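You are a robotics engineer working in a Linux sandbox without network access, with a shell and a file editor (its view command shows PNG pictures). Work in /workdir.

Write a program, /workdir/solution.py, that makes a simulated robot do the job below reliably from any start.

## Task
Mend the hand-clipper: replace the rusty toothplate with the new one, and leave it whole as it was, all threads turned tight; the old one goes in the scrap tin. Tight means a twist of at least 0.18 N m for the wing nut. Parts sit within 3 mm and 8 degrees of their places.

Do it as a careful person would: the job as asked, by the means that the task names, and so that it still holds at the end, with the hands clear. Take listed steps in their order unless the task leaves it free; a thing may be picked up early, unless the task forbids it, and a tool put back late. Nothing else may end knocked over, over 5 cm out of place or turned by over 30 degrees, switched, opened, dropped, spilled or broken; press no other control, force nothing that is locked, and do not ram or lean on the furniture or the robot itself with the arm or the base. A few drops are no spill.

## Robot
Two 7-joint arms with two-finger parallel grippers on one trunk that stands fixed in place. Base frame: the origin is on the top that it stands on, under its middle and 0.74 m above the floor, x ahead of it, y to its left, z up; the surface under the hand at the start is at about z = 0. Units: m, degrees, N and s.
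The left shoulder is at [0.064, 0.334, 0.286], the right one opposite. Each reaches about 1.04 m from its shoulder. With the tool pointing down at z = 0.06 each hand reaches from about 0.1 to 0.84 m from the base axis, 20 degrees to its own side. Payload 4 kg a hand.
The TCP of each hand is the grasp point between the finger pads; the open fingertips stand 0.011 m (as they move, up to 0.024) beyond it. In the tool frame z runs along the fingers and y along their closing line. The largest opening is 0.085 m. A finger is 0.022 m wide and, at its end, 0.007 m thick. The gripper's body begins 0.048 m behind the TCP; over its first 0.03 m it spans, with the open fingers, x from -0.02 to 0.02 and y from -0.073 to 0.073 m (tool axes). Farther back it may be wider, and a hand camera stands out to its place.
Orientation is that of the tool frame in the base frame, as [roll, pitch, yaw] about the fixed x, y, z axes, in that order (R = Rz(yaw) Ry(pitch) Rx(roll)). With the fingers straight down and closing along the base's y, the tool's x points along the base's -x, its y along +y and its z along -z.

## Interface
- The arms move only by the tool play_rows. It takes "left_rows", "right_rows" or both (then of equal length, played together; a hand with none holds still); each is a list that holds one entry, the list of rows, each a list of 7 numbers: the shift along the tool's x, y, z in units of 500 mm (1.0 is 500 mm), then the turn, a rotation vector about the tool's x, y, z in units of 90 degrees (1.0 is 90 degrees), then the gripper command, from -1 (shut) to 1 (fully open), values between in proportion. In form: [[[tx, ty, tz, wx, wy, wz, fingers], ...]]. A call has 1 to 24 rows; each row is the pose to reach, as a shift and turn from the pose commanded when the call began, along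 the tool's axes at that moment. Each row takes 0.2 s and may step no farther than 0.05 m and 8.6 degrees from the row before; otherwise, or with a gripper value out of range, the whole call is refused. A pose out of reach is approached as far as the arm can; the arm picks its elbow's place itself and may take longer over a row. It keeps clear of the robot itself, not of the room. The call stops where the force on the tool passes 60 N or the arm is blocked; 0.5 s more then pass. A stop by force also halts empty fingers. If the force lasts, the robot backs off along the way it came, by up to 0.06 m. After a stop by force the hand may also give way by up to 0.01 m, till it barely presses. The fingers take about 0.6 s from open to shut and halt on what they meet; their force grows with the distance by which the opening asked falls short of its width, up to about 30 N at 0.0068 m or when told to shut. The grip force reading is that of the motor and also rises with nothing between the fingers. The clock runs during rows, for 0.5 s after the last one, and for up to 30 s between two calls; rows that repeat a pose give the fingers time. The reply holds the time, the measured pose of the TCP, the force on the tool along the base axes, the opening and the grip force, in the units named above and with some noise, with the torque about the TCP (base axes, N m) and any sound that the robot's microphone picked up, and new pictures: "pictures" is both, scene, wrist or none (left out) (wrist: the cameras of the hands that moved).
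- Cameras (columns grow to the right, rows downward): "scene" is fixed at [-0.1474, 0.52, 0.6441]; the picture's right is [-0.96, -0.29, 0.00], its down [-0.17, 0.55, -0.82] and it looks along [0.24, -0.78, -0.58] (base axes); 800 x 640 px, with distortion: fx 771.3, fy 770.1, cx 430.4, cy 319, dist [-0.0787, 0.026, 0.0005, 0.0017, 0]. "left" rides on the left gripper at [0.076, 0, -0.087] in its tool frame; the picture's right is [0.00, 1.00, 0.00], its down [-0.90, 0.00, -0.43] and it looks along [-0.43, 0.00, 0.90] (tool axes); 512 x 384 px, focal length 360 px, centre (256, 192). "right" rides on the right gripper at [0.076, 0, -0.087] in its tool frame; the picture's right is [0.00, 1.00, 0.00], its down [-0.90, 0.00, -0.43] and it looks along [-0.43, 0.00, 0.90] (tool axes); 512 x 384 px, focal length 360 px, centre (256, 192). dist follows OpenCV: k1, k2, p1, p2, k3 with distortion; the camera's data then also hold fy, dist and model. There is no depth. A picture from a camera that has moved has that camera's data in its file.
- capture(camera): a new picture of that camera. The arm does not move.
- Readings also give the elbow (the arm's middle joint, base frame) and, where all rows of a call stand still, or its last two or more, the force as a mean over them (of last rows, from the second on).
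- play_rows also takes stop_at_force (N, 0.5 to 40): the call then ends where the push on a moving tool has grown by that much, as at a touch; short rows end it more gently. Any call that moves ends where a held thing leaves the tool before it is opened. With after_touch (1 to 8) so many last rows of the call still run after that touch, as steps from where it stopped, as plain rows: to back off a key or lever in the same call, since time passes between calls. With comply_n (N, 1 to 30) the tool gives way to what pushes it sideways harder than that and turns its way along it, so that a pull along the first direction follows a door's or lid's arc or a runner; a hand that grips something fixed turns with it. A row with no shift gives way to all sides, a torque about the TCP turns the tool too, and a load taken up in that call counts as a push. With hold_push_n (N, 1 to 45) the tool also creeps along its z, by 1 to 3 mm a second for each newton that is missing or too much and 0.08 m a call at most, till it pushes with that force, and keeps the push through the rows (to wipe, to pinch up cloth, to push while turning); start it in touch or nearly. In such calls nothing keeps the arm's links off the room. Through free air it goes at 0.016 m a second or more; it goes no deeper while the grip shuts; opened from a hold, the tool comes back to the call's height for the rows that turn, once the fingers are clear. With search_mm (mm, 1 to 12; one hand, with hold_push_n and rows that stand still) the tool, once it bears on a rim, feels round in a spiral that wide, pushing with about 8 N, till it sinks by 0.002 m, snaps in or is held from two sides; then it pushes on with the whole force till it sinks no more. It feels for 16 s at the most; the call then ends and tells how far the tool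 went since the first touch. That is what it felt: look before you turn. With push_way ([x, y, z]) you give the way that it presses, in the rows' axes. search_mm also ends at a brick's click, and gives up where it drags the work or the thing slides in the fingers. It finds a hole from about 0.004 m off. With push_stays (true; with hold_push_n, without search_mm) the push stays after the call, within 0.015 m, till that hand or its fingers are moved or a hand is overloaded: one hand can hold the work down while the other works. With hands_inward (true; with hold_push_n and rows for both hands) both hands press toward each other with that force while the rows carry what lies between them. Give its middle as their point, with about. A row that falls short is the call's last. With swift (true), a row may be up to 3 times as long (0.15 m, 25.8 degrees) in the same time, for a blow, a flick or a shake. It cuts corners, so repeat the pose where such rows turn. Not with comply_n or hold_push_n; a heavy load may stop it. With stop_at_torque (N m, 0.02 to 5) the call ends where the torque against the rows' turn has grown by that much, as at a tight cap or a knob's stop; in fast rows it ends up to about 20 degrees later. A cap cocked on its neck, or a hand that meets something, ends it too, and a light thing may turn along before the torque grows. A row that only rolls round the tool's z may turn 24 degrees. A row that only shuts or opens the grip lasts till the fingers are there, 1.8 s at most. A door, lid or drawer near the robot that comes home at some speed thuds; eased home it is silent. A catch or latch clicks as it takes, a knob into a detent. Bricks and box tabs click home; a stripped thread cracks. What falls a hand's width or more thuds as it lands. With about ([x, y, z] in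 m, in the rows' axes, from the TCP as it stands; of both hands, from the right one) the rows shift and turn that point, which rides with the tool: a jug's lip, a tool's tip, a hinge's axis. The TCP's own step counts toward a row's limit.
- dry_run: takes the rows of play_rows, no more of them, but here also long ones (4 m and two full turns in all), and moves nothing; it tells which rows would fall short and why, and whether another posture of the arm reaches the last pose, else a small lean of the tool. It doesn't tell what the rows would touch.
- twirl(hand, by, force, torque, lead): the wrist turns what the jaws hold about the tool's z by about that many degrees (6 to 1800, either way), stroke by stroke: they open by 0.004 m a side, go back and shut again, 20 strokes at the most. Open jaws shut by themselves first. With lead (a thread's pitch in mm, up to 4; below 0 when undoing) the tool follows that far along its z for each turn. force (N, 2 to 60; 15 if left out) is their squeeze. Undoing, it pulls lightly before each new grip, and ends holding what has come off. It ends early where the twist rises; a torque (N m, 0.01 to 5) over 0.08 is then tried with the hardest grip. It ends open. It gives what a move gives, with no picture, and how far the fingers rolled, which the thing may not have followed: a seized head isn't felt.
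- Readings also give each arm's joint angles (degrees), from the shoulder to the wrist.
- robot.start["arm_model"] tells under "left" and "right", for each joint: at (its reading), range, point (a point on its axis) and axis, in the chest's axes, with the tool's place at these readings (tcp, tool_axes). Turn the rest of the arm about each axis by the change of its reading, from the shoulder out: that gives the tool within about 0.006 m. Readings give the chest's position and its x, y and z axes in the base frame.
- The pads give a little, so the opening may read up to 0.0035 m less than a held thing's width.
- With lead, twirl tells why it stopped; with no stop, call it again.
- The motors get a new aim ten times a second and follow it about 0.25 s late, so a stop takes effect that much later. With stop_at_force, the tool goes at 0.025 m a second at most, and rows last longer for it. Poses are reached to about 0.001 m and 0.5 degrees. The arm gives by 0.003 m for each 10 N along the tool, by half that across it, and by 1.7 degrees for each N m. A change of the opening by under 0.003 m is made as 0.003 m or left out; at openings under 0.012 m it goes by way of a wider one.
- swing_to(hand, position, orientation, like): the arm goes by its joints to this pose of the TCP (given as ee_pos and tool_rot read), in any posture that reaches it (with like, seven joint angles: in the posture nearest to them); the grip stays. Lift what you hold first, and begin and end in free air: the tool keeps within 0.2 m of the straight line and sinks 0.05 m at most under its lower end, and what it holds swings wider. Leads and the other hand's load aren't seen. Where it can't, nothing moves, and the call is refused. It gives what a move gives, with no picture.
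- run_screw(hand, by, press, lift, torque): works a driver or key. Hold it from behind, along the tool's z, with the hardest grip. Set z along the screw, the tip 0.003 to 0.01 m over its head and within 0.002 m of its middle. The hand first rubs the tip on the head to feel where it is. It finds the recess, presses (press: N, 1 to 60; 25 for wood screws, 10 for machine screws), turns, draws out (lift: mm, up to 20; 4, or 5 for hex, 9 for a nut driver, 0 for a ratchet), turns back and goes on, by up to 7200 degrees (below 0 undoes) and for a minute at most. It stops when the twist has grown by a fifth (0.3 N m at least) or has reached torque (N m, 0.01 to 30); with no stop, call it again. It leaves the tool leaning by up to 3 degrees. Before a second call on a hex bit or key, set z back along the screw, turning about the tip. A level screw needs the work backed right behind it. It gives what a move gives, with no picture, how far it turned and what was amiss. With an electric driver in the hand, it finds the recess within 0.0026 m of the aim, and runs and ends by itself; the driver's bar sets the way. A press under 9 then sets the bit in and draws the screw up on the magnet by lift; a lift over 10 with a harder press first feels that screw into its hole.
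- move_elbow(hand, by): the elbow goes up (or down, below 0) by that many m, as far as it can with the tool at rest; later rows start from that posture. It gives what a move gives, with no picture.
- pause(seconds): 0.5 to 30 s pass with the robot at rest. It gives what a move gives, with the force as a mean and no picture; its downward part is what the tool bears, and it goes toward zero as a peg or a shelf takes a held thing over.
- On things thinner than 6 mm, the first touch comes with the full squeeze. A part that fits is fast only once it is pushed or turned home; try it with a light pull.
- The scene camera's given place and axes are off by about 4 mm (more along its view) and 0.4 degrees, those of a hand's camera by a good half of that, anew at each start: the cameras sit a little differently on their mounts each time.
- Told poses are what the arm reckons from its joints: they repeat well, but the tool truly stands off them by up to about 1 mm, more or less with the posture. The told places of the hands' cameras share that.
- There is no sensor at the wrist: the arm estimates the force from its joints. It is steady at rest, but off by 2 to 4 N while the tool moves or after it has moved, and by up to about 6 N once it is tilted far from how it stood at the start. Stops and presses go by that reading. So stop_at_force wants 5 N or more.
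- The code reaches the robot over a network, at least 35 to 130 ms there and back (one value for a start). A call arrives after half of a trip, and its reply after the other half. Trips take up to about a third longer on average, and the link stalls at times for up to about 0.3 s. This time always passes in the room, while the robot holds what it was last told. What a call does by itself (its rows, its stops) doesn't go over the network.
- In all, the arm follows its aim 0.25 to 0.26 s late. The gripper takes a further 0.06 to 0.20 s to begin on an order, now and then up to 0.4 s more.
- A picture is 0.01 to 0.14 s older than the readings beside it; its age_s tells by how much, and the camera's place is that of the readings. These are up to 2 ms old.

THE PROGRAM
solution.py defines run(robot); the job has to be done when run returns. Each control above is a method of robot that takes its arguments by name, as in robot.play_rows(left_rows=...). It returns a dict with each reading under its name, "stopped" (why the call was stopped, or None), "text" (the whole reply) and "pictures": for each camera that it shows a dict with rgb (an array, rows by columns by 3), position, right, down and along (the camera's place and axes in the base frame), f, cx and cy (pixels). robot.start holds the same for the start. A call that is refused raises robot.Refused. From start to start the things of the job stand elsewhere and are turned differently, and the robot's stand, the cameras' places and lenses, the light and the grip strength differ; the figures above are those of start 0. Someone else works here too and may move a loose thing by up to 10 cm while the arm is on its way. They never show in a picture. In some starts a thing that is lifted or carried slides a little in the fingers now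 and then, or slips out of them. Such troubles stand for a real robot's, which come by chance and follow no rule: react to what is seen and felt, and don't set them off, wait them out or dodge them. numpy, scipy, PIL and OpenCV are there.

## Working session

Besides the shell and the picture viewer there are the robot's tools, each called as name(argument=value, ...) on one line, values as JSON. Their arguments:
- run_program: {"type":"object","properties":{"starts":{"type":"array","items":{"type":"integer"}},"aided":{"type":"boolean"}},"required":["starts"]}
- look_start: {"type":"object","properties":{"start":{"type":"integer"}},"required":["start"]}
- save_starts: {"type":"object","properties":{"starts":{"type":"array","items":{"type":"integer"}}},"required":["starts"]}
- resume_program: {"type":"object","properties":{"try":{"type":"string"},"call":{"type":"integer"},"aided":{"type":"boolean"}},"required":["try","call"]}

Start 0 reads:
t: 0.0
left_ee_pos: [0.4564, -0.0593, 0.379]
left_tool_rot: [179.9, 0.1, 180.0]
left_contact_force: [0.0, 0.0, 0.0]
left_ft_torque: [0.0, 0.0, 0.0]
left_gripper_width: 0.0853
left_gripper_force: 0.0
left_joint angles: [45.8, 35.9, 3.7, 42.7, -2.1, 101.4, 136.7]
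left_elbow: [0.2361, 0.1569, 0.626]
right_ee_pos: [0.4344, -0.535, 0.2746]
right_tool_rot: [-180.0, 0.0, -180.0]
right_contact_force: [0.0, 0.0, 0.0]
right_ft_torque: [0.0, 0.0, 0.0]
right_gripper_width: 0.0853
right_gripper_force: 0.0
right_joint angles: [-3.7, 19.5, 34.9, 91.9, -11.5, 72.2, -139.4]
right_elbow: [0.203, -0.346, 0.6812]
chest position: [0.0002, 0.0, 0.286]
chest axes: [[1.0, 0.0, 0.0], [0.0, 1.0, 0.0], [0.0, 0.0, 1.0]]
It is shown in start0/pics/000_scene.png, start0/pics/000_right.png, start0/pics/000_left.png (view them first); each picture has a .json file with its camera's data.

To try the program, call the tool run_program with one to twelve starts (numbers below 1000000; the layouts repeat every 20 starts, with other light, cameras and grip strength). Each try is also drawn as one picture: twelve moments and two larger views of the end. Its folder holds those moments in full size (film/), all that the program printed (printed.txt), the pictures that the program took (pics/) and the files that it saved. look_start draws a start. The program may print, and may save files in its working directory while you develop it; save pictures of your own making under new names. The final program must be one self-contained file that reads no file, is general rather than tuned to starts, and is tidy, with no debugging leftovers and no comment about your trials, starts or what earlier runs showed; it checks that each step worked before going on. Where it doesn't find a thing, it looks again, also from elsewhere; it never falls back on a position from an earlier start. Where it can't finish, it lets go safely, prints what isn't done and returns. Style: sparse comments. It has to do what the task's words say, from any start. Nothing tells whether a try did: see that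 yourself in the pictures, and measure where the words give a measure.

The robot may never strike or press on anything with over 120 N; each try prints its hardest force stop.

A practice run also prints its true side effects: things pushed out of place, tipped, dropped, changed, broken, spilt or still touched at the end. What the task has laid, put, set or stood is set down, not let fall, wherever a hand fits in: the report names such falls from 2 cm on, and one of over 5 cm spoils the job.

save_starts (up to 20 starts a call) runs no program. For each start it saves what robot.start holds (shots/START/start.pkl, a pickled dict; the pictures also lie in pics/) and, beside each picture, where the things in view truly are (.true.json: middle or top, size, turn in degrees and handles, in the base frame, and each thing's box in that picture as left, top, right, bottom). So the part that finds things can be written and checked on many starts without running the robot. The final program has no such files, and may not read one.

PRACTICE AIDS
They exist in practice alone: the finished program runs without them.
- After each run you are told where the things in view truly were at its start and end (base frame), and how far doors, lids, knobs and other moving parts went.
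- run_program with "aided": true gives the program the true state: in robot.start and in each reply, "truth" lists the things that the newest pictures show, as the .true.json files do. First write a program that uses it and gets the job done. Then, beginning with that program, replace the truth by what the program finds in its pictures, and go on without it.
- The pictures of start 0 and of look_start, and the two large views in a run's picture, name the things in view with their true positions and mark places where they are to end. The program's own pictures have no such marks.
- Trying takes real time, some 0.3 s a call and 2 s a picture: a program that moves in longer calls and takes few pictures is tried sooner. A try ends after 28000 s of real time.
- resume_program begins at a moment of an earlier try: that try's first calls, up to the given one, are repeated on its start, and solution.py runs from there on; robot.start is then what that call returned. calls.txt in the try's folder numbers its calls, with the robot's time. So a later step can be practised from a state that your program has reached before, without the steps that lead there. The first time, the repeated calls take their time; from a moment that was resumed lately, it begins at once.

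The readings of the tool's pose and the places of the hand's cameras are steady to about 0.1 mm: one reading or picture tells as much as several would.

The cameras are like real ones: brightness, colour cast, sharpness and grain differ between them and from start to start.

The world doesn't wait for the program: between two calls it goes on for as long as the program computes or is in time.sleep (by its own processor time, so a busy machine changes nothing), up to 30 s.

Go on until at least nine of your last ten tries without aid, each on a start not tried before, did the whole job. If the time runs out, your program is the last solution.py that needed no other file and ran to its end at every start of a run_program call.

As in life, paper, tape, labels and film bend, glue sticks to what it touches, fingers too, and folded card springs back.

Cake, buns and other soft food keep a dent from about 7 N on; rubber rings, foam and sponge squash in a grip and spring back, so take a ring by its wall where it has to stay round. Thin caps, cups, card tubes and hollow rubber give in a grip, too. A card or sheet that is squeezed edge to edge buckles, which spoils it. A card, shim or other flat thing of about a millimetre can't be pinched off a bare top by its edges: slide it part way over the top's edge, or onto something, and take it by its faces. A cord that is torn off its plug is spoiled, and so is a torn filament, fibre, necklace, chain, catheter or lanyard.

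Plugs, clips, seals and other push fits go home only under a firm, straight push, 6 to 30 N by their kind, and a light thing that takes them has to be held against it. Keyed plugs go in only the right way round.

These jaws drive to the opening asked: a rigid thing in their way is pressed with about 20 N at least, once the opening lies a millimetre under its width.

```bash
cd /workdir; ls -laR . | head -50; cat start0/pics/*.json; nproc; free -g; python3 -c "import sys,numpy,scipy,cv2,PIL;print(sys.version,numpy.__version__,scipy.__version__,cv2.__version__,PIL.__version__)"; pip list 2>/dev/null
```

```text
.:
total 16
drwxr-xr-x  4 agent agent 4096 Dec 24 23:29 .
drwxr-xr-x 22 root  root  4096 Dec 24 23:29 ..
drwxr-xr-x  2 agent agent 4096 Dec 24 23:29 pics
drwxr-xr-x  3 agent agent 4096 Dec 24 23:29 start0

./pics:
total 8
drwxr-xr-x 2 agent agent 4096 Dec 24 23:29 .
drwxr-xr-x 4 agent agent 4096 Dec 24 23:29 ..

./start0:
total 12
drwxr-xr-x 3 agent agent 4096 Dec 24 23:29 .
drwxr-xr-x 4 agent agent 4096 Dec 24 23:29 ..
drwxr-xr-x 2 agent agent 4096 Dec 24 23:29 pics

./start0/pics:
total 1276
drwxr-xr-x 2 agent agent   4096 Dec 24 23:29 .
drwxr-xr-x 3 agent agent   4096 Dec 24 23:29 ..
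-rw-r--r-- 1 agent agent    195 Jan  1  1970 000_left.json
-rw-r--r-- 1 agent agent 291857 Jan  1  1970 000_left.png
-rw-r--r-- 1 agent agent    194 Jan  1  1970 000_right.json
-rw-r--r-- 1 agent agent 248989 Jan  1  1970 000_right.png
-rw-r--r-- 1 agent agent    275 Jan  1  1970 000_scene.json
-rw-r--r-- 1 agent agent 739175 Jan  1  1970 000_scene.png
{"position": [0.3808, -0.0596, 0.465], "right": [-0.0007, 1.0, 0.0013], "down": [0.9025, 0.0001, 0.4307], "along": [0.4307, 0.0015, -0.9025], "f": 359.5, "cx": 256.0, "cy": 192.0, "age_s": 0.032}{"position": [0.3602, -0.5347, 0.3607], "right": [-0.0009, 1.0, -0.0005], "down": [0.9031, 0.001, 0.4294], "along": [0.4294, -0.0, -0.9031], "f": 359.5, "cx": 256.0, "cy": 192.0, "age_s": 0.046}{"position": [-0.1474, 0.52, 0.6441], "right": [-0.9574, -0.2887, 0.0], "down": [-0.1663, 0.5517, -0.8173], "along": [0.2359, -0.7825, -0.5762], "f": 771.3, "cx": 430.4, "cy": 319.0, "fy": 770.1, "dist": [-0.0787, 0.026, 0.0005, 0.0017, 0], "model": "radial", "age_s": 0.041}2
               total        used        free      shared  buff/cache   available
Mem:               3           0           3           0           0           3
Swap:              0           0           0
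3.13.15 (main, Aug  5 2026, 12:25:43) [GCC 15.3.0] 2.3.5 1.16.1 4.12.0 12.3.0
```

View /workdir/start0/pics/000_scene.png

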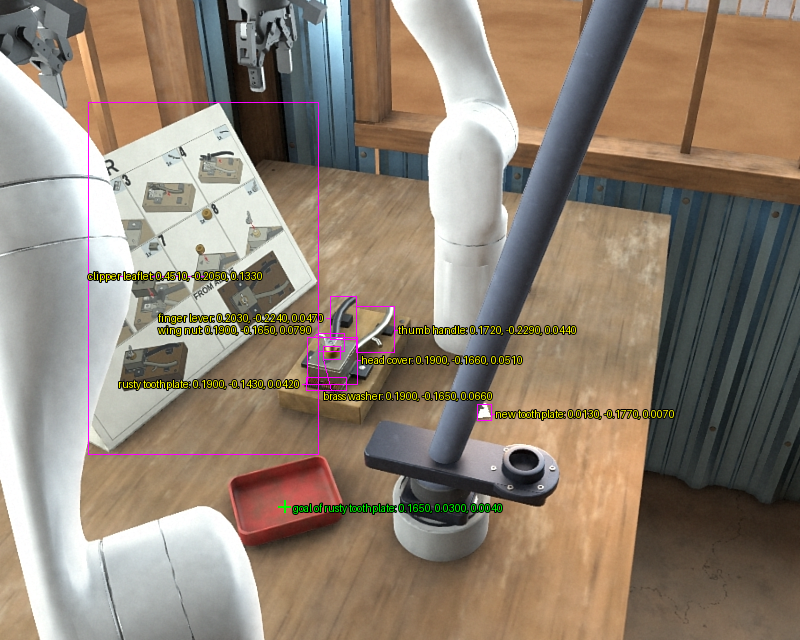

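View /workdir/start0/pics/000_left.png

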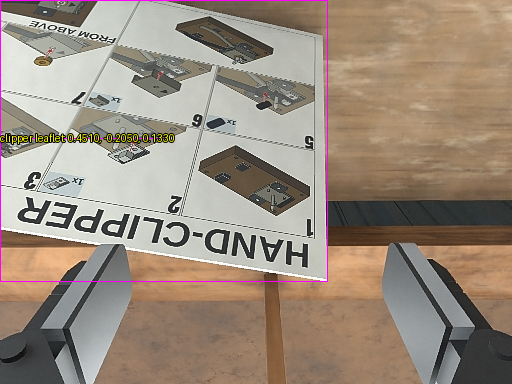

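View /workdir/start0/pics/000_right.png

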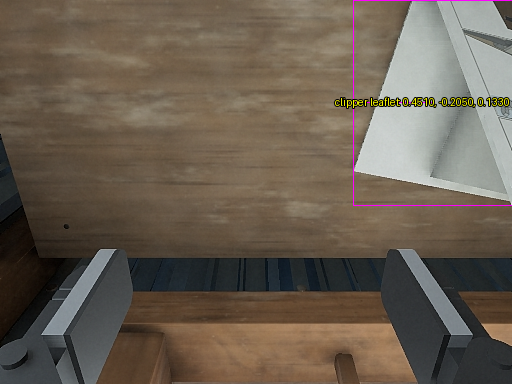

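save_starts(starts=[0,1,2,3,4,5,6,7,8,9,10,11,12,13,14,15,16,17,18,19])

```text
shots/0: start.pkl, pics/000_scene.true.json, pics/000_right.true.json, pics/000_left.true.json
shots/1: start.pkl, pics/000_scene.true.json, pics/000_right.true.json, pics/000_left.true.json
shots/2: start.pkl, pics/000_scene.true.json, pics/000_right.true.json, pics/000_left.true.json
shots/3: start.pkl, pics/000_scene.true.json, pics/000_right.true.json, pics/000_left.true.json
shots/4: start.pkl, pics/000_scene.true.json, pics/000_right.true.json, pics/000_left.true.json
shots/5: start.pkl, pics/000_scene.true.json, pics/000_right.true.json, pics/000_left.true.json
shots/6: start.pkl, pics/000_scene.true.json, pics/000_right.true.json, pics/000_left.true.json
shots/7: start.pkl, pics/000_scene.true.json, pics/000_right.true.json, pics/000_left.true.json
shots/8: start.pkl, pics/000_scene.true.json, pics/000_right.true.json, pics/000_left.true.json
shots/9: start.pkl, pics/000_scene.true.json, pics/000_right.true.json, pics/000_left.true.json
shots/10: start.pkl, pics/000_scene.true.json, pics/000_right.true.json, pics/000_left.true.json
shots/11: start.pkl, pics/000_scene.true.json, pics/000_right.true.json, pics/000_left.true.json
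shots/12: start.pkl, pics/000_scene.true.json, pics/000_right.true.json, pics/000_left.true.json
shots/13: start.pkl, pics/000_scene.true.json, pics/000_right.true.json, pics/000_left.true.json
shots/14: start.pkl, pics/000_scene.true.json, pics/000_right.true.json, pics/000_left.true.json
shots/15: start.pkl, pics/000_scene.true.json, pics/000_right.true.json, pics/000_left.true.json
shots/16: start.pkl, pics/000_scene.true.json, pics/000_right.true.json, pics/000_left.true.json
shots/17: start.pkl, pics/000_scene.true.json, pics/000_right.true.json, pics/000_left.true.json
shots/18: start.pkl, pics/000_scene.true.json, pics/000_right.true.json, pics/000_left.true.json
shots/19: start.pkl, pics/000_scene.true.json, pics/000_right.true.json, pics/000_left.true.json
```

```bash
cd /workdir; ls shots/0 shots/0/pics; cat shots/0/pics/000_scene.true.json; echo; python3 -c "
import pickle
s=pickle.load(open('shots/0/start.pkl','rb'))
for k,v in s.items():
    if k=='pictures':
        for c,p in v.items(): print(c,{a:(b if a!='rgb' else b.shape) for a,b in p.items()})
    else: print(k,':',v)
"
```

```text
shots/0:
pics
start.pkl

shots/0/pics:
000_left.json
000_left.png
000_left.true.json
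000_right.json
000_right.png
000_right.true.json
000_scene.json
000_scene.png
000_scene.true.json
{"time_s": 0.0, "things": [{"name": "new toothplate", "centre": [0.013, -0.177, 0.007], "size": [0.042, 0.024, 0.015], "yaw": 26.0, "tilt": 0, "foot_top_z": [0.0, 0.015], "box": [477, 404, 491, 420]}, {"name": "thumb handle", "centre": [0.172, -0.229, 0.044], "size": [0.054, 0.154, 0.017], "yaw": 0.0, "tilt": 0, "foot_top_z": [0.035, 0.052], "box": [356, 306, 394, 352]}, {"name": "finger lever", "centre": [0.203, -0.224, 0.047], "size": [0.051, 0.162, 0.01], "yaw": 0.0, "tilt": 0, "foot_top_z": [0.041, 0.052], "box": [330, 296, 356, 339]}, {"name": "head cover", "centre": [0.19, -0.166, 0.051], "size": [0.043, 0.057, 0.022], "yaw": 0.0, "tilt": 0, "foot_top_z": [0.04, 0.062], "box": [307, 337, 357, 384]}, {"name": "brass washer", "centre": [0.19, -0.165, 0.066], "size": [0.02, 0.02, 0.008], "yaw": 0.0, "tilt": 0, "foot_top_z": [0.062, 0.07], "box": [323, 346, 340, 359]}, {"name": "wing nut", "centre": [0.19, -0.165, 0.079], "size": [0.034, 0.014, 0.019], "yaw": 0.0, "tilt": 0, "foot_top_z": [0.07, 0.089], "box": [318, 333, 344, 351]}, {"name": "rusty toothplate", "centre": [0.19, -0.143, 0.042], "size": [0.042, 0.024, 0.015], "yaw": 0.0, "tilt": 0, "foot_top_z": [0.035, 0.05], "box": [306, 377, 346, 390]}, {"name": "scrap tin", "top": [0.165, 0.03, 0.004], "size": [0.1, 0.076], "yaw": 38.0}, {"name": "clipper leaflet", "centre": [0.451, -0.205, 0.133], "size": [0.42, 0.193, 0.265], "yaw": -101.0, "tilt": 0, "foot_top_z": [0.0, 0.265], "box": [88, 102, 318, 454]}]}
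stopped : None
text : t: 0.0
left_ee_pos: [0.4564, -0.0593, 0.379]
left_tool_rot: [179.9, 0.1, 180.0]
left_contact_force: [0.0, 0.0, 0.0]
left_ft_torque: [0.0, 0.0, 0.0]
left_gripper_width: 0.0853
left_gripper_force: 0.0
left_joint angles: [45.8, 35.9, 3.7, 42.7, -2.1, 101.4, 136.7]
left_elbow: [0.2361, 0.1569, 0.626]
right_ee_pos: [0.4344, -0.535, 0.2746]
right_tool_rot: [-180.0, 0.0, -180.0]
right_contact_force: [0.0, 0.0, 0.0]
right_ft_torque: [0.0, 0.0, 0.0]
right_gripper_width: 0.0853
right_gripper_force: 0.0
right_joint angles: [-3.7, 19.5, 34.9, 91.9, -11.5, 72.2, -139.4]
right_elbow: [0.203, -0.346, 0.6812]
chest position: [0.0002, 0.0, 0.286]
chest axes: [[1.0, 0.0, 0.0], [0.0, 1.0, 0.0], [0.0, 0.0, 1.0]]
t : 0.0
left_ee_pos : [0.4564, -0.0593, 0.379]
left_tool_rot : [179.9, 0.1, 180.0]
left_contact_force : [0.0, 0.0, 0.0]
left_ft_torque : [0.0, 0.0, 0.0]
left_gripper_width : 0.0853
left_gripper_force : 0.0
left_joint angles : [45.8, 35.9, 3.7, 42.7, -2.1, 101.4, 136.7]
left_elbow : [0.2361, 0.1569, 0.626]
right_ee_pos : [0.4344, -0.535, 0.2746]
right_tool_rot : [-180.0, 0.0, -180.0]
right_contact_force : [0.0, 0.0, 0.0]
right_ft_torque : [0.0, 0.0, 0.0]
right_gripper_width : 0.0853
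right_gripper_force : 0.0
right_joint angles : [-3.7, 19.5, 34.9, 91.9, -11.5, 72.2, -139.4]
right_elbow : [0.203, -0.346, 0.6812]
chest position : [0.0002, 0.0, 0.286]
chest axes : [[1.0, 0.0, 0.0], [0.0, 1.0, 0.0], [0.0, 0.0, 1.0]]
scene {'position': array([-0.1474,  0.52  ,  0.6441]), 'right': array([-0.9574, -0.2887,  0.    ]), 'down': array([-0.1663,  0.5517, -0.8173]), 'along': array([ 0.2359, -0.7825, -0.5762]), 'f': 771.3, 'cx': 430.4, 'cy': 319.0, 'fy': 770.1, 'dist': array([-0.0787,  0.026 ,  0.0005,  0.0017,  0.    ]), 'model': 'radial', 'age_s': 0.041, 'rgb': (640, 800, 3)}
right {'position': array([ 0.3602, -0.5347,  0.3607]), 'right': array([-9.e-04,  1.e+00, -5.e-04]), 'down': array([0.9031, 0.001 , 0.4294]), 'along': array([ 0.4294, -0.    , -0.9031]), 'f': 359.5, 'cx': 256.0, 'cy': 192.0, 'age_s': 0.046, 'rgb': (384, 512, 3)}
left {'position': array([ 0.3808, -0.0596,  0.465 ]), 'right': array([-7.0e-04,  1.0e+00,  1.3e-03]), 'down': array([9.025e-01, 1.000e-04, 4.307e-01]), 'along': array([ 0.4307,  0.0015, -0.9025]), 'f': 359.5, 'cx': 256.0, 'cy': 192.0, 'age_s': 0.032, 'rgb': (384, 512, 3)}
arm_model : {'left': {'at': [45.79, 35.91, 3.67, 42.71, -2.1, 101.42, 136.73], 'range': [[-175.0, 175.0], [-126.0, 126.0], [-175.0, 175.0], [2.0, 145.0], [-175.0, 175.0], [-117.0, 117.0], [-175.0, 175.0]], 'point': [[0.06, 0.33, -0.1283], [0.0639, 0.3337, 0.0], [0.1544, 0.2498, 0.1704], [0.2361, 0.1566, 0.3406], [0.3806, 0.012, 0.3817], [0.4561, -0.0593, 0.4027], [0.4562, -0.0592, 0.2352]], 'axis': [[0.0, 0.0, -1.0], [0.7168, 0.6973, 0.0], [0.4089, -0.4204, 0.81], [0.6792, 0.733, 0.0375], [0.7139, -0.6717, 0.1981], [0.685, 0.7285, 0.0017], [0.0012, 0.0011, -1.0]], 'slides': [False, False, False, False, False, False, False], 'tcp': [0.4564, -0.0591, 0.0932], 'tool_axes':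 [[-1.0, -0.0006, -0.0012], [-0.0006, 1.0, 0.0011], [0.0012, 0.0011, -1.0]]}, 'right': {'at': [-3.66, 19.47, 34.87, 91.95, -11.52, 72.22, -139.43], 'range': [[-175.0, 175.0], [-126.0, 126.0], [-175.0, 175.0], [2.0, 145.0], [-175.0, 175.0], [-117.0, 117.0], [-175.0, 175.0]], 'point': [[0.06, -0.33, -0.1283], [0.0597, -0.3354, 0.0], [0.1292, -0.3462, 0.1984], [0.203, -0.3457, 0.3955], [0.3576, -0.4697, 0.3307], [0.4344, -0.5351, 0.2983], [0.4344, -0.535, 0.1309]], 'axis': [[0.0, 0.0, 1.0], [0.0638, 0.998, 0.0], [-0.3326, 0.0213, -0.9428], [0.5903, 0.7844, -0.1905], [-0.7238, 0.6188, 0.3054], [0.6498, 0.7601, -0.0004], [0.0003, 0.0003, 1.0]], 'slides': [False, False, False, False, False, False, False], 'tcp': [0.4344, -0.535, -0.0112], 'tool_axes': [[-1.0, -0.0008, 0.0003], [-0.0008, 1.0, -0.0003], [-0.0003, -0.0003, -1.0]]}}
```

```bash
cd /workdir; python3 -c "
import pickle,json
for i in range(20):
    s=pickle.load(open(f'shots/{i}/start.pkl','rb'))
    t=json.load(open(f'shots/{i}/pics/000_scene.true.json'))
    print('==',i,s['left_ee_pos'],s['left_tool_rot'],s['right_ee_pos'],s['right_tool_rot'],s['chest position'],s['pictures']['scene']['position'],s['pictures']['scene']['along'],s['pictures']['left']['f'],s['pictures']['right']['f'])
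    for th in t['things']:
        print('   ',th['name'],th.get('centre',th.get('top')),th['size'],th['yaw'])
"
python3 -c "
from PIL import Image
for k in range(0,20,4):
    im=Image.new('RGB',(1600,1280))
    for j in range(4):
        im.paste(Image.open(f'/workdir/shots/{k+j}/pics/000_scene.png'),((j%2)*800,(j//2)*640))
    im.save(f'/tmp/m{k//4}.png')
"
```

```text
== 0 [0.4564, -0.0593, 0.379] [179.9, 0.1, 180.0] [0.4344, -0.535, 0.2746] [-180.0, 0.0, -180.0] [0.0002, 0.0, 0.286] [-0.1474  0.52    0.6441] [ 0.2359 -0.7825 -0.5762] 359.5 359.5
    new toothplate [0.013, -0.177, 0.007] [0.042, 0.024, 0.015] 26.0
    thumb handle [0.172, -0.229, 0.044] [0.054, 0.154, 0.017] 0.0
    finger lever [0.203, -0.224, 0.047] [0.051, 0.162, 0.01] 0.0
    head cover [0.19, -0.166, 0.051] [0.043, 0.057, 0.022] 0.0
    brass washer [0.19, -0.165, 0.066] [0.02, 0.02, 0.008] 0.0
    wing nut [0.19, -0.165, 0.079] [0.034, 0.014, 0.019] 0.0
    rusty toothplate [0.19, -0.143, 0.042] [0.042, 0.024, 0.015] 0.0
    scrap tin [0.165, 0.03, 0.004] [0.1, 0.076] 38.0
    clipper leaflet [0.451, -0.205, 0.133] [0.42, 0.193, 0.265] -101.0
== 1 [0.543, -0.0181, 0.2904] [-180.0, 0.0, -180.0] [0.3681, -0.5077, 0.3334] [-180.0, 0.0, -180.0] [-0.0001, -0.0001, 0.2858] [-0.1226  0.3419  0.6936] [ 0.4757 -0.6215 -0.6224] 359.5 359.5
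    new toothplate [0.169, -0.034, 0.007] [0.042, 0.024, 0.015] 75.0
    thumb handle [0.272, -0.229, 0.044] [0.054, 0.154, 0.017] 0.0
    finger lever [0.303, -0.224, 0.047] [0.051, 0.162, 0.01] 0.0
    head cover [0.29, -0.166, 0.051] [0.043, 0.057, 0.022] 0.0
    brass washer [0.29, -0.165, 0.066] [0.02, 0.02, 0.008] 0.0
    wing nut [0.29, -0.165, 0.079] [0.034, 0.014, 0.019] 0.0
    rusty toothplate [0.29, -0.143, 0.042] [0.042, 0.024, 0.015] 0.0
    scrap tin [0.292, 0.005, 0.004] [0.1, 0.076] -91.0
    clipper leaflet [0.515, -0.161, 0.133] [0.42, 0.193, 0.265] -82.0
    scrap tin [0.292, 0.005, 0.012] [0.11, 0.085, 0.024] -91.0
== 2 [0.4268, 0.1708, 0.358] [-180.0, 0.0, 180.0] [0.5028, -0.2055, 0.272] [180.0, 0.0, -180.0] [0.0001, -0.0002, 0.2858] [-0.3213  0.4777  0.7383] [ 0.5274 -0.5254 -0.6677] 359.5 359.5
    new toothplate [0.06, 0.218, 0.007] [0.042, 0.024, 0.015] 164.0
    thumb handle [0.122, -0.129, 0.044] [0.054, 0.154, 0.017] 0.0
    finger lever [0.153, -0.124, 0.047] [0.051, 0.162, 0.01] 0.0
    head cover [0.14, -0.066, 0.051] [0.043, 0.057, 0.022] 0.0
    brass washer [0.14, -0.065, 0.066] [0.02, 0.02, 0.008] 0.0
    wing nut [0.14, -0.065, 0.079] [0.034, 0.014, 0.019] 0.0
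    rusty toothplate [0.14, -0.043, 0.042] [0.042, 0.024, 0.015] 0.0
    scrap tin [0.189, 0.138, 0.004] [0.1, 0.076] -82.0
    clipper leaflet [0.308, -0.239, 0.133] [0.42, 0.193, 0.265] -91.0
    scrap tin [0.189, 0.138, 0.012] [0.11, 0.085, 0.024] -82.0
== 3 [0.4577, -0.0453, 0.3792] [-180.0, 0.0, 180.0] [0.4407, -0.5026, 0.3393] [-179.9, 0.1, -180.0] [0.0001, 0.0, 0.2858] [-0.1779  0.2891  0.6697] [ 0.5399 -0.5755 -0.6142] 359.5 359.5
    new toothplate [0.363, -0.113, 0.007] [0.042, 0.024, 0.015] -128.0
    thumb handle [0.272, -0.279, 0.044] [0.054, 0.154, 0.017] 0.0
    finger lever [0.303, -0.274, 0.047] [0.051, 0.162, 0.01] 0.0
    head cover [0.29, -0.216, 0.051] [0.043, 0.057, 0.022] 0.0
    brass washer [0.29, -0.215, 0.066] [0.02, 0.02, 0.008] 0.0
    wing nut [0.29, -0.215, 0.079] [0.034, 0.014, 0.019] 0.0
    rusty toothplate [0.29, -0.193, 0.042] [0.042, 0.024, 0.015] 0.0
    scrap tin [0.279, 0.019, 0.004] [0.1, 0.076] 121.0
    clipper leaflet [0.591, -0.24, 0.133] [0.42, 0.193, 0.265] -94.0
    scrap tin [0.279, 0.019, 0.012] [0.11, 0.085, 0.024] 121.0
== 4 [0.459, 0.0271, 0.3798] [-179.9, 0.1, -179.9] [0.3416, -0.3082, 0.3556] [-180.0, 0.0, -180.0] [0.0, 0.0, 0.2857] [-0.0684  0.4092  0.7894] [ 0.335  -0.5854 -0.7383] 359.5 359.5
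    new toothplate [0.148, -0.025, 0.007] [0.042, 0.024, 0.015] -39.0
    thumb handle [0.222, -0.179, 0.044] [0.054, 0.154, 0.017] 0.0
    finger lever [0.253, -0.174, 0.047] [0.051, 0.162, 0.01] 0.0
    head cover [0.24, -0.116, 0.051] [0.043, 0.057, 0.022] 0.0
    brass washer [0.24, -0.115, 0.066] [0.02, 0.02, 0.008] 0.0
    wing nut [0.24, -0.115, 0.079] [0.034, 0.014, 0.019] 0.0
    rusty toothplate [0.24, -0.093, 0.042] [0.042, 0.024, 0.015] 0.0
    scrap tin [0.27, 0.155, 0.004] [0.1, 0.076] -90.0
    clipper leaflet [0.425, -0.278, 0.133] [0.42, 0.193, 0.265] -93.0
    scrap tin [0.27, 0.155, 0.012] [0.11, 0.085, 0.024] -90.0
== 5 [0.4568, -0.0504, 0.3788] [-180.0, 0.0, 180.0] [0.4001, -0.516, 0.3106] [-180.0, 0.0, -179.9] [0.0, -0.0, 0.2858] [-0.1498  0.3766  0.7991] [ 0.3808 -0.5829 -0.7178] 359.5 359.5
    new toothplate [0.134, -0.136, 0.007] [0.042, 0.024, 0.015] -31.0
    thumb handle [0.222, -0.229, 0.044] [0.054, 0.154, 0.017] 0.0
    finger lever [0.253, -0.224, 0.047] [0.051, 0.162, 0.01] 0.0
    head cover [0.24, -0.166, 0.051] [0.043, 0.057, 0.022] 0.0
    brass washer [0.24, -0.165, 0.066] [0.02, 0.02, 0.008] 0.0
    wing nut [0.24, -0.165, 0.079] [0.034, 0.014, 0.019] 0.0
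    rusty toothplate [0.24, -0.143, 0.042] [0.042, 0.024, 0.015] 0.0
    scrap tin [0.221, 0.109, 0.004] [0.1, 0.076] 144.0
    clipper leaflet [0.524, -0.203, 0.133] [0.42, 0.193, 0.265] -94.0
== 6 [0.4531, 0.0772, 0.3405] [180.0, 0.0, -180.0] [0.3391, -0.3102, 0.3763] [-180.0, 0.1, -180.0] [-0.0002, -0.0001, 0.2859] [-0.1279  0.5028  0.6075] [ 0.3868 -0.7844 -0.4849] 359.5 359.5
    new toothplate [0.185, -0.056, 0.007] [0.042, 0.024, 0.015] -154.0
    thumb handle [0.272, -0.179, 0.044] [0.054, 0.154, 0.017] 0.0
    finger lever [0.303, -0.174, 0.047] [0.051, 0.162, 0.01] 0.0
    head cover [0.29, -0.116, 0.051] [0.043, 0.057, 0.022] 0.0
    brass washer [0.29, -0.115, 0.066] [0.02, 0.02, 0.008] 0.0
    wing nut [0.29, -0.115, 0.079] [0.034, 0.014, 0.019] 0.0
    rusty toothplate [0.29, -0.093, 0.042] [0.042, 0.024, 0.015] 0.0
    scrap tin [0.338, 0.079, 0.004] [0.1, 0.076] 38.0
    clipper leaflet [0.499, -0.223, 0.133] [0.42, 0.193, 0.265] -91.0
    scrap tin [0.338, 0.079, 0.012] [0.11, 0.085, 0.024] 38.0
== 7 [0.3688, 0.0745, 0.3462] [-180.0, 0.0, -180.0] [0.3644, -0.2803, 0.3478] [180.0, 0.0, -180.0] [0.0, -0.0001, 0.2858] [-0.2817  0.3612  0.7147] [ 0.578  -0.5051 -0.6409] 359.5 359.5
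    new toothplate [0.246, 0.014, 0.007] [0.042, 0.024, 0.015] 151.0
    thumb handle [0.272, -0.179, 0.044] [0.054, 0.154, 0.017] 0.0
    finger lever [0.303, -0.174, 0.047] [0.051, 0.162, 0.01] 0.0
    head cover [0.29, -0.116, 0.051] [0.043, 0.057, 0.022] 0.0
    brass washer [0.29, -0.115, 0.066] [0.02, 0.02, 0.008] 0.0
    wing nut [0.29, -0.115, 0.079] [0.034, 0.014, 0.019] 0.0
    rusty toothplate [0.29, -0.093, 0.042] [0.042, 0.024, 0.015] 0.0
    scrap tin [0.22, 0.144, 0.004] [0.1, 0.076] -9.0
    clipper leaflet [0.516, -0.17, 0.133] [0.42, 0.193, 0.265] -86.0
    scrap tin [0.22, 0.144, 0.012] [0.11, 0.085, 0.024] -9.0
== 8 [0.456, 0.0627, 0.3796] [180.0, 0.1, -179.9] [0.4946, -0.452, 0.337] [-179.8, 0.1, -179.9] [-0.0001, -0.0, 0.2858] [-0.2649  0.4674  0.6881] [ 0.5482 -0.6205 -0.5607] 359.5 359.5
    new toothplate [0.094, 0.042, 0.007] [0.042, 0.024, 0.015] 97.0
    thumb handle [0.222, -0.179, 0.044] [0.054, 0.154, 0.017] 0.0
    finger lever [0.253, -0.174, 0.047] [0.051, 0.162, 0.01] 0.0
    head cover [0.24, -0.116, 0.051] [0.043, 0.057, 0.022] 0.0
    brass washer [0.24, -0.115, 0.066] [0.02, 0.02, 0.008] 0.0
    wing nut [0.24, -0.115, 0.079] [0.034, 0.014, 0.019] 0.0
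    rusty toothplate [0.24, -0.093, 0.042] [0.042, 0.024, 0.015] 0.0
    scrap tin [0.252, 0.082, 0.004] [0.1, 0.076] -92.0
    clipper leaflet [0.445, -0.246, 0.133] [0.42, 0.193, 0.265] -96.0
    scrap tin [0.252, 0.082, 0.012] [0.11, 0.085, 0.024] -92.0
== 9 [0.449, 0.0987, 0.2735] [-180.0, 0.0, -180.0] [0.3938, -0.2379, 0.3045] [-180.0, 0.0, 179.9] [-0.0002, -0.0, 0.2857] [-0.2998 -0.0239  0.7893] [ 0.6338 -0.0971 -0.7674] 359.5 359.5
    new toothplate [0.072, -0.059, 0.007] [0.042, 0.024, 0.015] 75.0
    thumb handle [0.284, -0.111, 0.044] [0.054, 0.154, 0.017] 45.0
    finger lever [0.302, -0.085, 0.047] [0.051, 0.162, 0.01] 45.0
    head cover [0.252, -0.054, 0.051] [0.043, 0.057, 0.022] 45.0
    brass washer [0.251, -0.053, 0.066] [0.02, 0.02, 0.008] 45.0
    wing nut [0.251, -0.053, 0.079] [0.034, 0.014, 0.019] 45.0
    rusty toothplate [0.236, -0.038, 0.042] [0.042, 0.024, 0.015] 45.0
    clipper leaflet [0.462, 0.129, 0.133] [0.42, 0.193, 0.265] -42.0
    brass thumb nut [0.336, -0.392, 0.007] [0.028, 0.028, 0.014] -44.0
    scrap tin [0.221, 0.072, 0.012] [0.11, 0.085, 0.024] -10.0
== 10 [0.4789, 0.2572, 0.3025] [-180.0, 0.0, -179.9] [0.5362, -0.0866, 0.2756] [-180.0, 0.0, 180.0] [0.0001, 0.0001, 0.2857] [-0.1023  0.5088  0.8436] [ 0.3462 -0.5236 -0.7784] 359.5 359.5
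    new toothplate [0.049, 0.158, 0.007] [0.042, 0.024, 0.015] -25.0
    thumb handle [0.122, -0.079, 0.044] [0.054, 0.154, 0.017] 0.0
    finger lever [0.153, -0.074, 0.047] [0.051, 0.162, 0.01] 0.0
    head cover [0.14, -0.016, 0.051] [0.043, 0.057, 0.022] 0.0
    brass washer [0.14, -0.015, 0.066] [0.02, 0.02, 0.008] 0.0
    wing nut [0.14, -0.015, 0.079] [0.034, 0.014, 0.019] 0.0
    rusty toothplate [0.14, 0.007, 0.042] [0.042, 0.024, 0.015] 0.0
    scrap tin [0.198, 0.152, 0.004] [0.1, 0.076] -37.0
    clipper leaflet [0.445, -0.133, 0.133] [0.42, 0.193, 0.265] -93.0
    scrap tin [0.198, 0.152, 0.012] [0.11, 0.085, 0.024] -37.0
== 11 [0.459, -0.0306, 0.3796] [-179.9, 0.1, 179.9] [0.3987, -0.4838, 0.3694] [-180.0, 0.0, -179.8] [0.0, 0.0, 0.2861] [-0.139   0.2342  0.8309] [ 0.451  -0.5007 -0.7388] 359.5 359.5
    new toothplate [0.168, -0.099, 0.007] [0.042, 0.024, 0.015] 103.0
    thumb handle [0.222, -0.279, 0.044] [0.054, 0.154, 0.017] 0.0
    finger lever [0.253, -0.274, 0.047] [0.051, 0.162, 0.01] 0.0
    head cover [0.24, -0.216, 0.051] [0.043, 0.057, 0.022] 0.0
    brass washer [0.24, -0.215, 0.066] [0.02, 0.02, 0.008] 0.0
    wing nut [0.24, -0.215, 0.079] [0.034, 0.014, 0.019] 0.0
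    rusty toothplate [0.24, -0.193, 0.042] [0.042, 0.024, 0.015] 0.0
    scrap tin [0.248, 0.017, 0.004] [0.1, 0.076] 151.0
    clipper leaflet [0.536, -0.256, 0.133] [0.42, 0.193, 0.265] -86.0
    scrap tin [0.248, 0.017, 0.012] [0.11, 0.085, 0.024] 151.0
== 12 [0.5433, -0.0082, 0.3035] [180.0, 0.1, -180.0] [0.4487, -0.4623, 0.2962] [-180.0, 0.0, -179.9] [-0.0001, 0.0, 0.2858] [ 0.0486 -0.6803  0.7965] [ 0.3247  0.5892 -0.7399] 359.5 359.5
    new toothplate [0.294, -0.041, 0.007] [0.042, 0.024, 0.015] 70.0
    thumb handle [0.272, -0.279, 0.044] [0.054, 0.154, 0.017] 0.0
    finger lever [0.303, -0.274, 0.047] [0.051, 0.162, 0.01] 0.0
    head cover [0.29, -0.216, 0.051] [0.043, 0.057, 0.022] 0.0
    brass washer [0.29, -0.215, 0.066] [0.02, 0.02, 0.008] 0.0
    wing nut [0.29, -0.215, 0.079] [0.034, 0.014, 0.019] 0.0
    scrap tin [0.32, 0.055, 0.004] [0.1, 0.076] -90.0
    clipper leaflet [0.516, -0.324, 0.133] [0.42, 0.193, 0.265] -82.0
    scrap tin [0.32, 0.055, 0.012] [0.11, 0.085, 0.024] -90.0
== 13 [0.4588, -0.032, 0.379] [-180.0, 0.0, -179.9] [0.4786, -0.4408, 0.3657] [-179.9, 0.1, -180.0] [-0.0001, -0.0001, 0.2859] [-0.3058  0.391   0.725 ] [ 0.5914 -0.5624 -0.5778] 359.5 359.5
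    new toothplate [0.148, -0.063, 0.007] [0.042, 0.024, 0.015] -156.0
    thumb handle [0.272, -0.229, 0.044] [0.054, 0.154, 0.017] 0.0
    finger lever [0.303, -0.224, 0.047] [0.051, 0.162, 0.01] 0.0
    head cover [0.29, -0.166, 0.051] [0.043, 0.057, 0.022] 0.0
    brass washer [0.29, -0.165, 0.066] [0.02, 0.02, 0.008] 0.0
    wing nut [0.29, -0.165, 0.079] [0.034, 0.014, 0.019] 0.0
    rusty toothplate [0.29, -0.143, 0.042] [0.042, 0.024, 0.015] 0.0
    scrap tin [0.258, 0.106, 0.004] [0.1, 0.076] 92.0
    clipper leaflet [0.51, -0.105, 0.133] [0.42, 0.193, 0.265] -94.0
    scrap tin [0.258, 0.106, 0.012] [0.11, 0.085, 0.024] 92.0
== 14 [0.4534, -0.0765, 0.3213] [180.0, 0.0, 180.0] [0.3907, -0.4626, 0.3478] [180.0, -0.2, -179.8] [-0.0002, -0.0, 0.2857] [-0.2646  0.1929  0.7198] [ 0.6072 -0.502  -0.6159] 359.5 359.5
    new toothplate [0.175, -0.148, 0.007] [0.042, 0.024, 0.015] 138.0
    thumb handle [0.272, -0.229, 0.044] [0.054, 0.154, 0.017] 0.0
    finger lever [0.303, -0.224, 0.047] [0.051, 0.162, 0.01] 0.0
    head cover [0.29, -0.166, 0.051] [0.043, 0.057, 0.022] 0.0
    brass washer [0.29, -0.165, 0.066] [0.02, 0.02, 0.008] 0.0
    wing nut [0.29, -0.165, 0.079] [0.034, 0.014, 0.019] 0.0
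    rusty toothplate [0.29, -0.143, 0.042] [0.042, 0.024, 0.015] 0.0
    scrap tin [0.296, -0.04, 0.004] [0.1, 0.076] -89.0
    clipper leaflet [0.512, -0.259, 0.133] [0.42, 0.193, 0.265] -75.0
    scrap tin [0.296, -0.04, 0.012] [0.11, 0.085, 0.024] -89.0
== 15 [0.4572, -0.0486, 0.379] [-180.0, 0.0, 180.0] [0.4033, -0.5583, 0.3519] [179.9, 0.1, 179.9] [0.0, -0.0001, 0.2857] [-0.2911  0.4118  0.6688] [ 0.5022 -0.6782 -0.5365] 359.5 359.5
    new toothplate [0.065, -0.181, 0.007] [0.042, 0.024, 0.015] -29.0
    thumb handle [0.222, -0.279, 0.044] [0.054, 0.154, 0.017] 0.0
    finger lever [0.253, -0.274, 0.047] [0.051, 0.162, 0.01] 0.0
    head cover [0.24, -0.216, 0.051] [0.043, 0.057, 0.022] 0.0
    brass washer [0.24, -0.215, 0.066] [0.02, 0.02, 0.008] 0.0
    wing nut [0.24, -0.215, 0.079] [0.034, 0.014, 0.019] 0.0
    rusty toothplate [0.24, -0.193, 0.042] [0.042, 0.024, 0.015] 0.0
    scrap tin [0.27, 0.055, 0.004] [0.1, 0.076] -90.0
    clipper leaflet [0.421, -0.243, 0.133] [0.42, 0.193, 0.265] -94.0
    scrap tin [0.27, 0.055, 0.012] [0.11, 0.085, 0.024] -90.0
== 16 [0.4569, -0.0538, 0.3794] [180.0, 0.0, -179.9] [0.416, -0.4698, 0.2799] [-180.0, 0.0, 180.0] [-0.0001, 0.0001, 0.2857] [-0.0991  0.462   0.6443] [ 0.3269 -0.7407 -0.587 ] 359.5 359.5
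    new toothplate [0.301, -0.064, 0.007] [0.042, 0.024, 0.015] -4.0
    thumb handle [0.222, -0.229, 0.044] [0.054, 0.154, 0.017] 0.0
    finger lever [0.253, -0.224, 0.047] [0.051, 0.162, 0.01] 0.0
    head cover [0.24, -0.166, 0.051] [0.043, 0.057, 0.022] 0.0
    brass washer [0.24, -0.165, 0.066] [0.02, 0.02, 0.008] 0.0
    wing nut [0.24, -0.165, 0.079] [0.034, 0.014, 0.019] 0.0
    rusty toothplate [0.24, -0.143, 0.042] [0.042, 0.024, 0.015] 0.0
    scrap tin [0.27, 0.105, 0.004] [0.1, 0.076] -90.0
    clipper leaflet [0.546, -0.275, 0.133] [0.42, 0.193, 0.265] -90.0
    scrap tin [0.27, 0.105, 0.012] [0.11, 0.085, 0.024] -90.0
== 17 [0.5413, -0.0485, 0.2995] [180.0, 0.0, -180.0] [0.3679, -0.5076, 0.3231] [180.0, 0.0, -180.0] [-0.0002, -0.0, 0.2857] [-0.1347  0.3878  0.713 ] [ 0.3804 -0.6349 -0.6724] 359.5 359.5
    new toothplate [0.127, -0.225, 0.007] [0.042, 0.024, 0.015] 157.0
    thumb handle [0.222, -0.229, 0.044] [0.054, 0.154, 0.017] 0.0
    finger lever [0.253, -0.224, 0.047] [0.051, 0.162, 0.01] 0.0
    head cover [0.24, -0.166, 0.051] [0.043, 0.057, 0.022] 0.0
    brass washer [0.24, -0.165, 0.066] [0.02, 0.02, 0.008] 0.0
    wing nut [0.24, -0.165, 0.079] [0.034, 0.014, 0.019] 0.0
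    rusty toothplate [0.24, -0.143, 0.042] [0.042, 0.024, 0.015] 0.0
    scrap tin [0.22, 0.104, 0.004] [0.1, 0.076] 20.0
    clipper leaflet [0.429, -0.283, 0.133] [0.42, 0.193, 0.265] -90.0
== 18 [0.5434, 0.0085, 0.3002] [-180.0, 0.0, -180.0] [0.3742, -0.3941, 0.3232] [179.9, 0.1, -179.9] [-0.0, -0.0, 0.2857] [0.0265 0.3273 0.8941] [ 0.1716 -0.5497 -0.8176] 359.5 359.5
    new toothplate [0.122, 0.06, 0.007] [0.042, 0.024, 0.015] -51.0
    thumb handle [0.222, -0.179, 0.044] [0.054, 0.154, 0.017] 0.0
    finger lever [0.253, -0.174, 0.047] [0.051, 0.162, 0.01] 0.0
    head cover [0.24, -0.116, 0.051] [0.043, 0.057, 0.022] 0.0
    brass washer [0.24, -0.115, 0.066] [0.02, 0.02, 0.008] 0.0
    wing nut [0.24, -0.115, 0.079] [0.034, 0.014, 0.019] 0.0
    rusty toothplate [0.24, -0.093, 0.042] [0.042, 0.024, 0.015] 0.0
    scrap tin [0.312, 0.003, 0.004] [0.1, 0.076] -83.0
    clipper leaflet [0.53, -0.204, 0.133] [0.42, 0.193, 0.265] -96.0
    scrap tin [0.312, 0.003, 0.012] [0.11, 0.085, 0.024] -83.0
== 19 [0.5375, -0.0846, 0.2932] [-180.0, 0.0, -180.0] [0.3663, -0.5024, 0.3559] [180.0, 0.1, -179.8] [0.0002, 0.0002, 0.2857] [-0.3301  1.213   1.0426] [ 0.3172 -0.7889 -0.5263] 359.5 359.5
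    new toothplate [0.129, -0.015, 0.007] [0.042, 0.024, 0.015] 58.0
    thumb handle [0.122, -0.179, 0.044] [0.054, 0.154, 0.017] 0.0
    finger lever [0.153, -0.174, 0.047] [0.051, 0.162, 0.01] 0.0
    head cover [0.14, -0.116, 0.051] [0.043, 0.057, 0.022] 0.0
    brass washer [0.14, -0.115, 0.066] [0.02, 0.02, 0.008] 0.0
    wing nut [0.14, -0.115, 0.079] [0.034, 0.014, 0.019] 0.0
    rusty toothplate [0.14, -0.093, 0.042] [0.042, 0.024, 0.015] 0.0
    clipper leaflet [0.386, -0.095, 0.133] [0.42, 0.193, 0.265] -104.0
```

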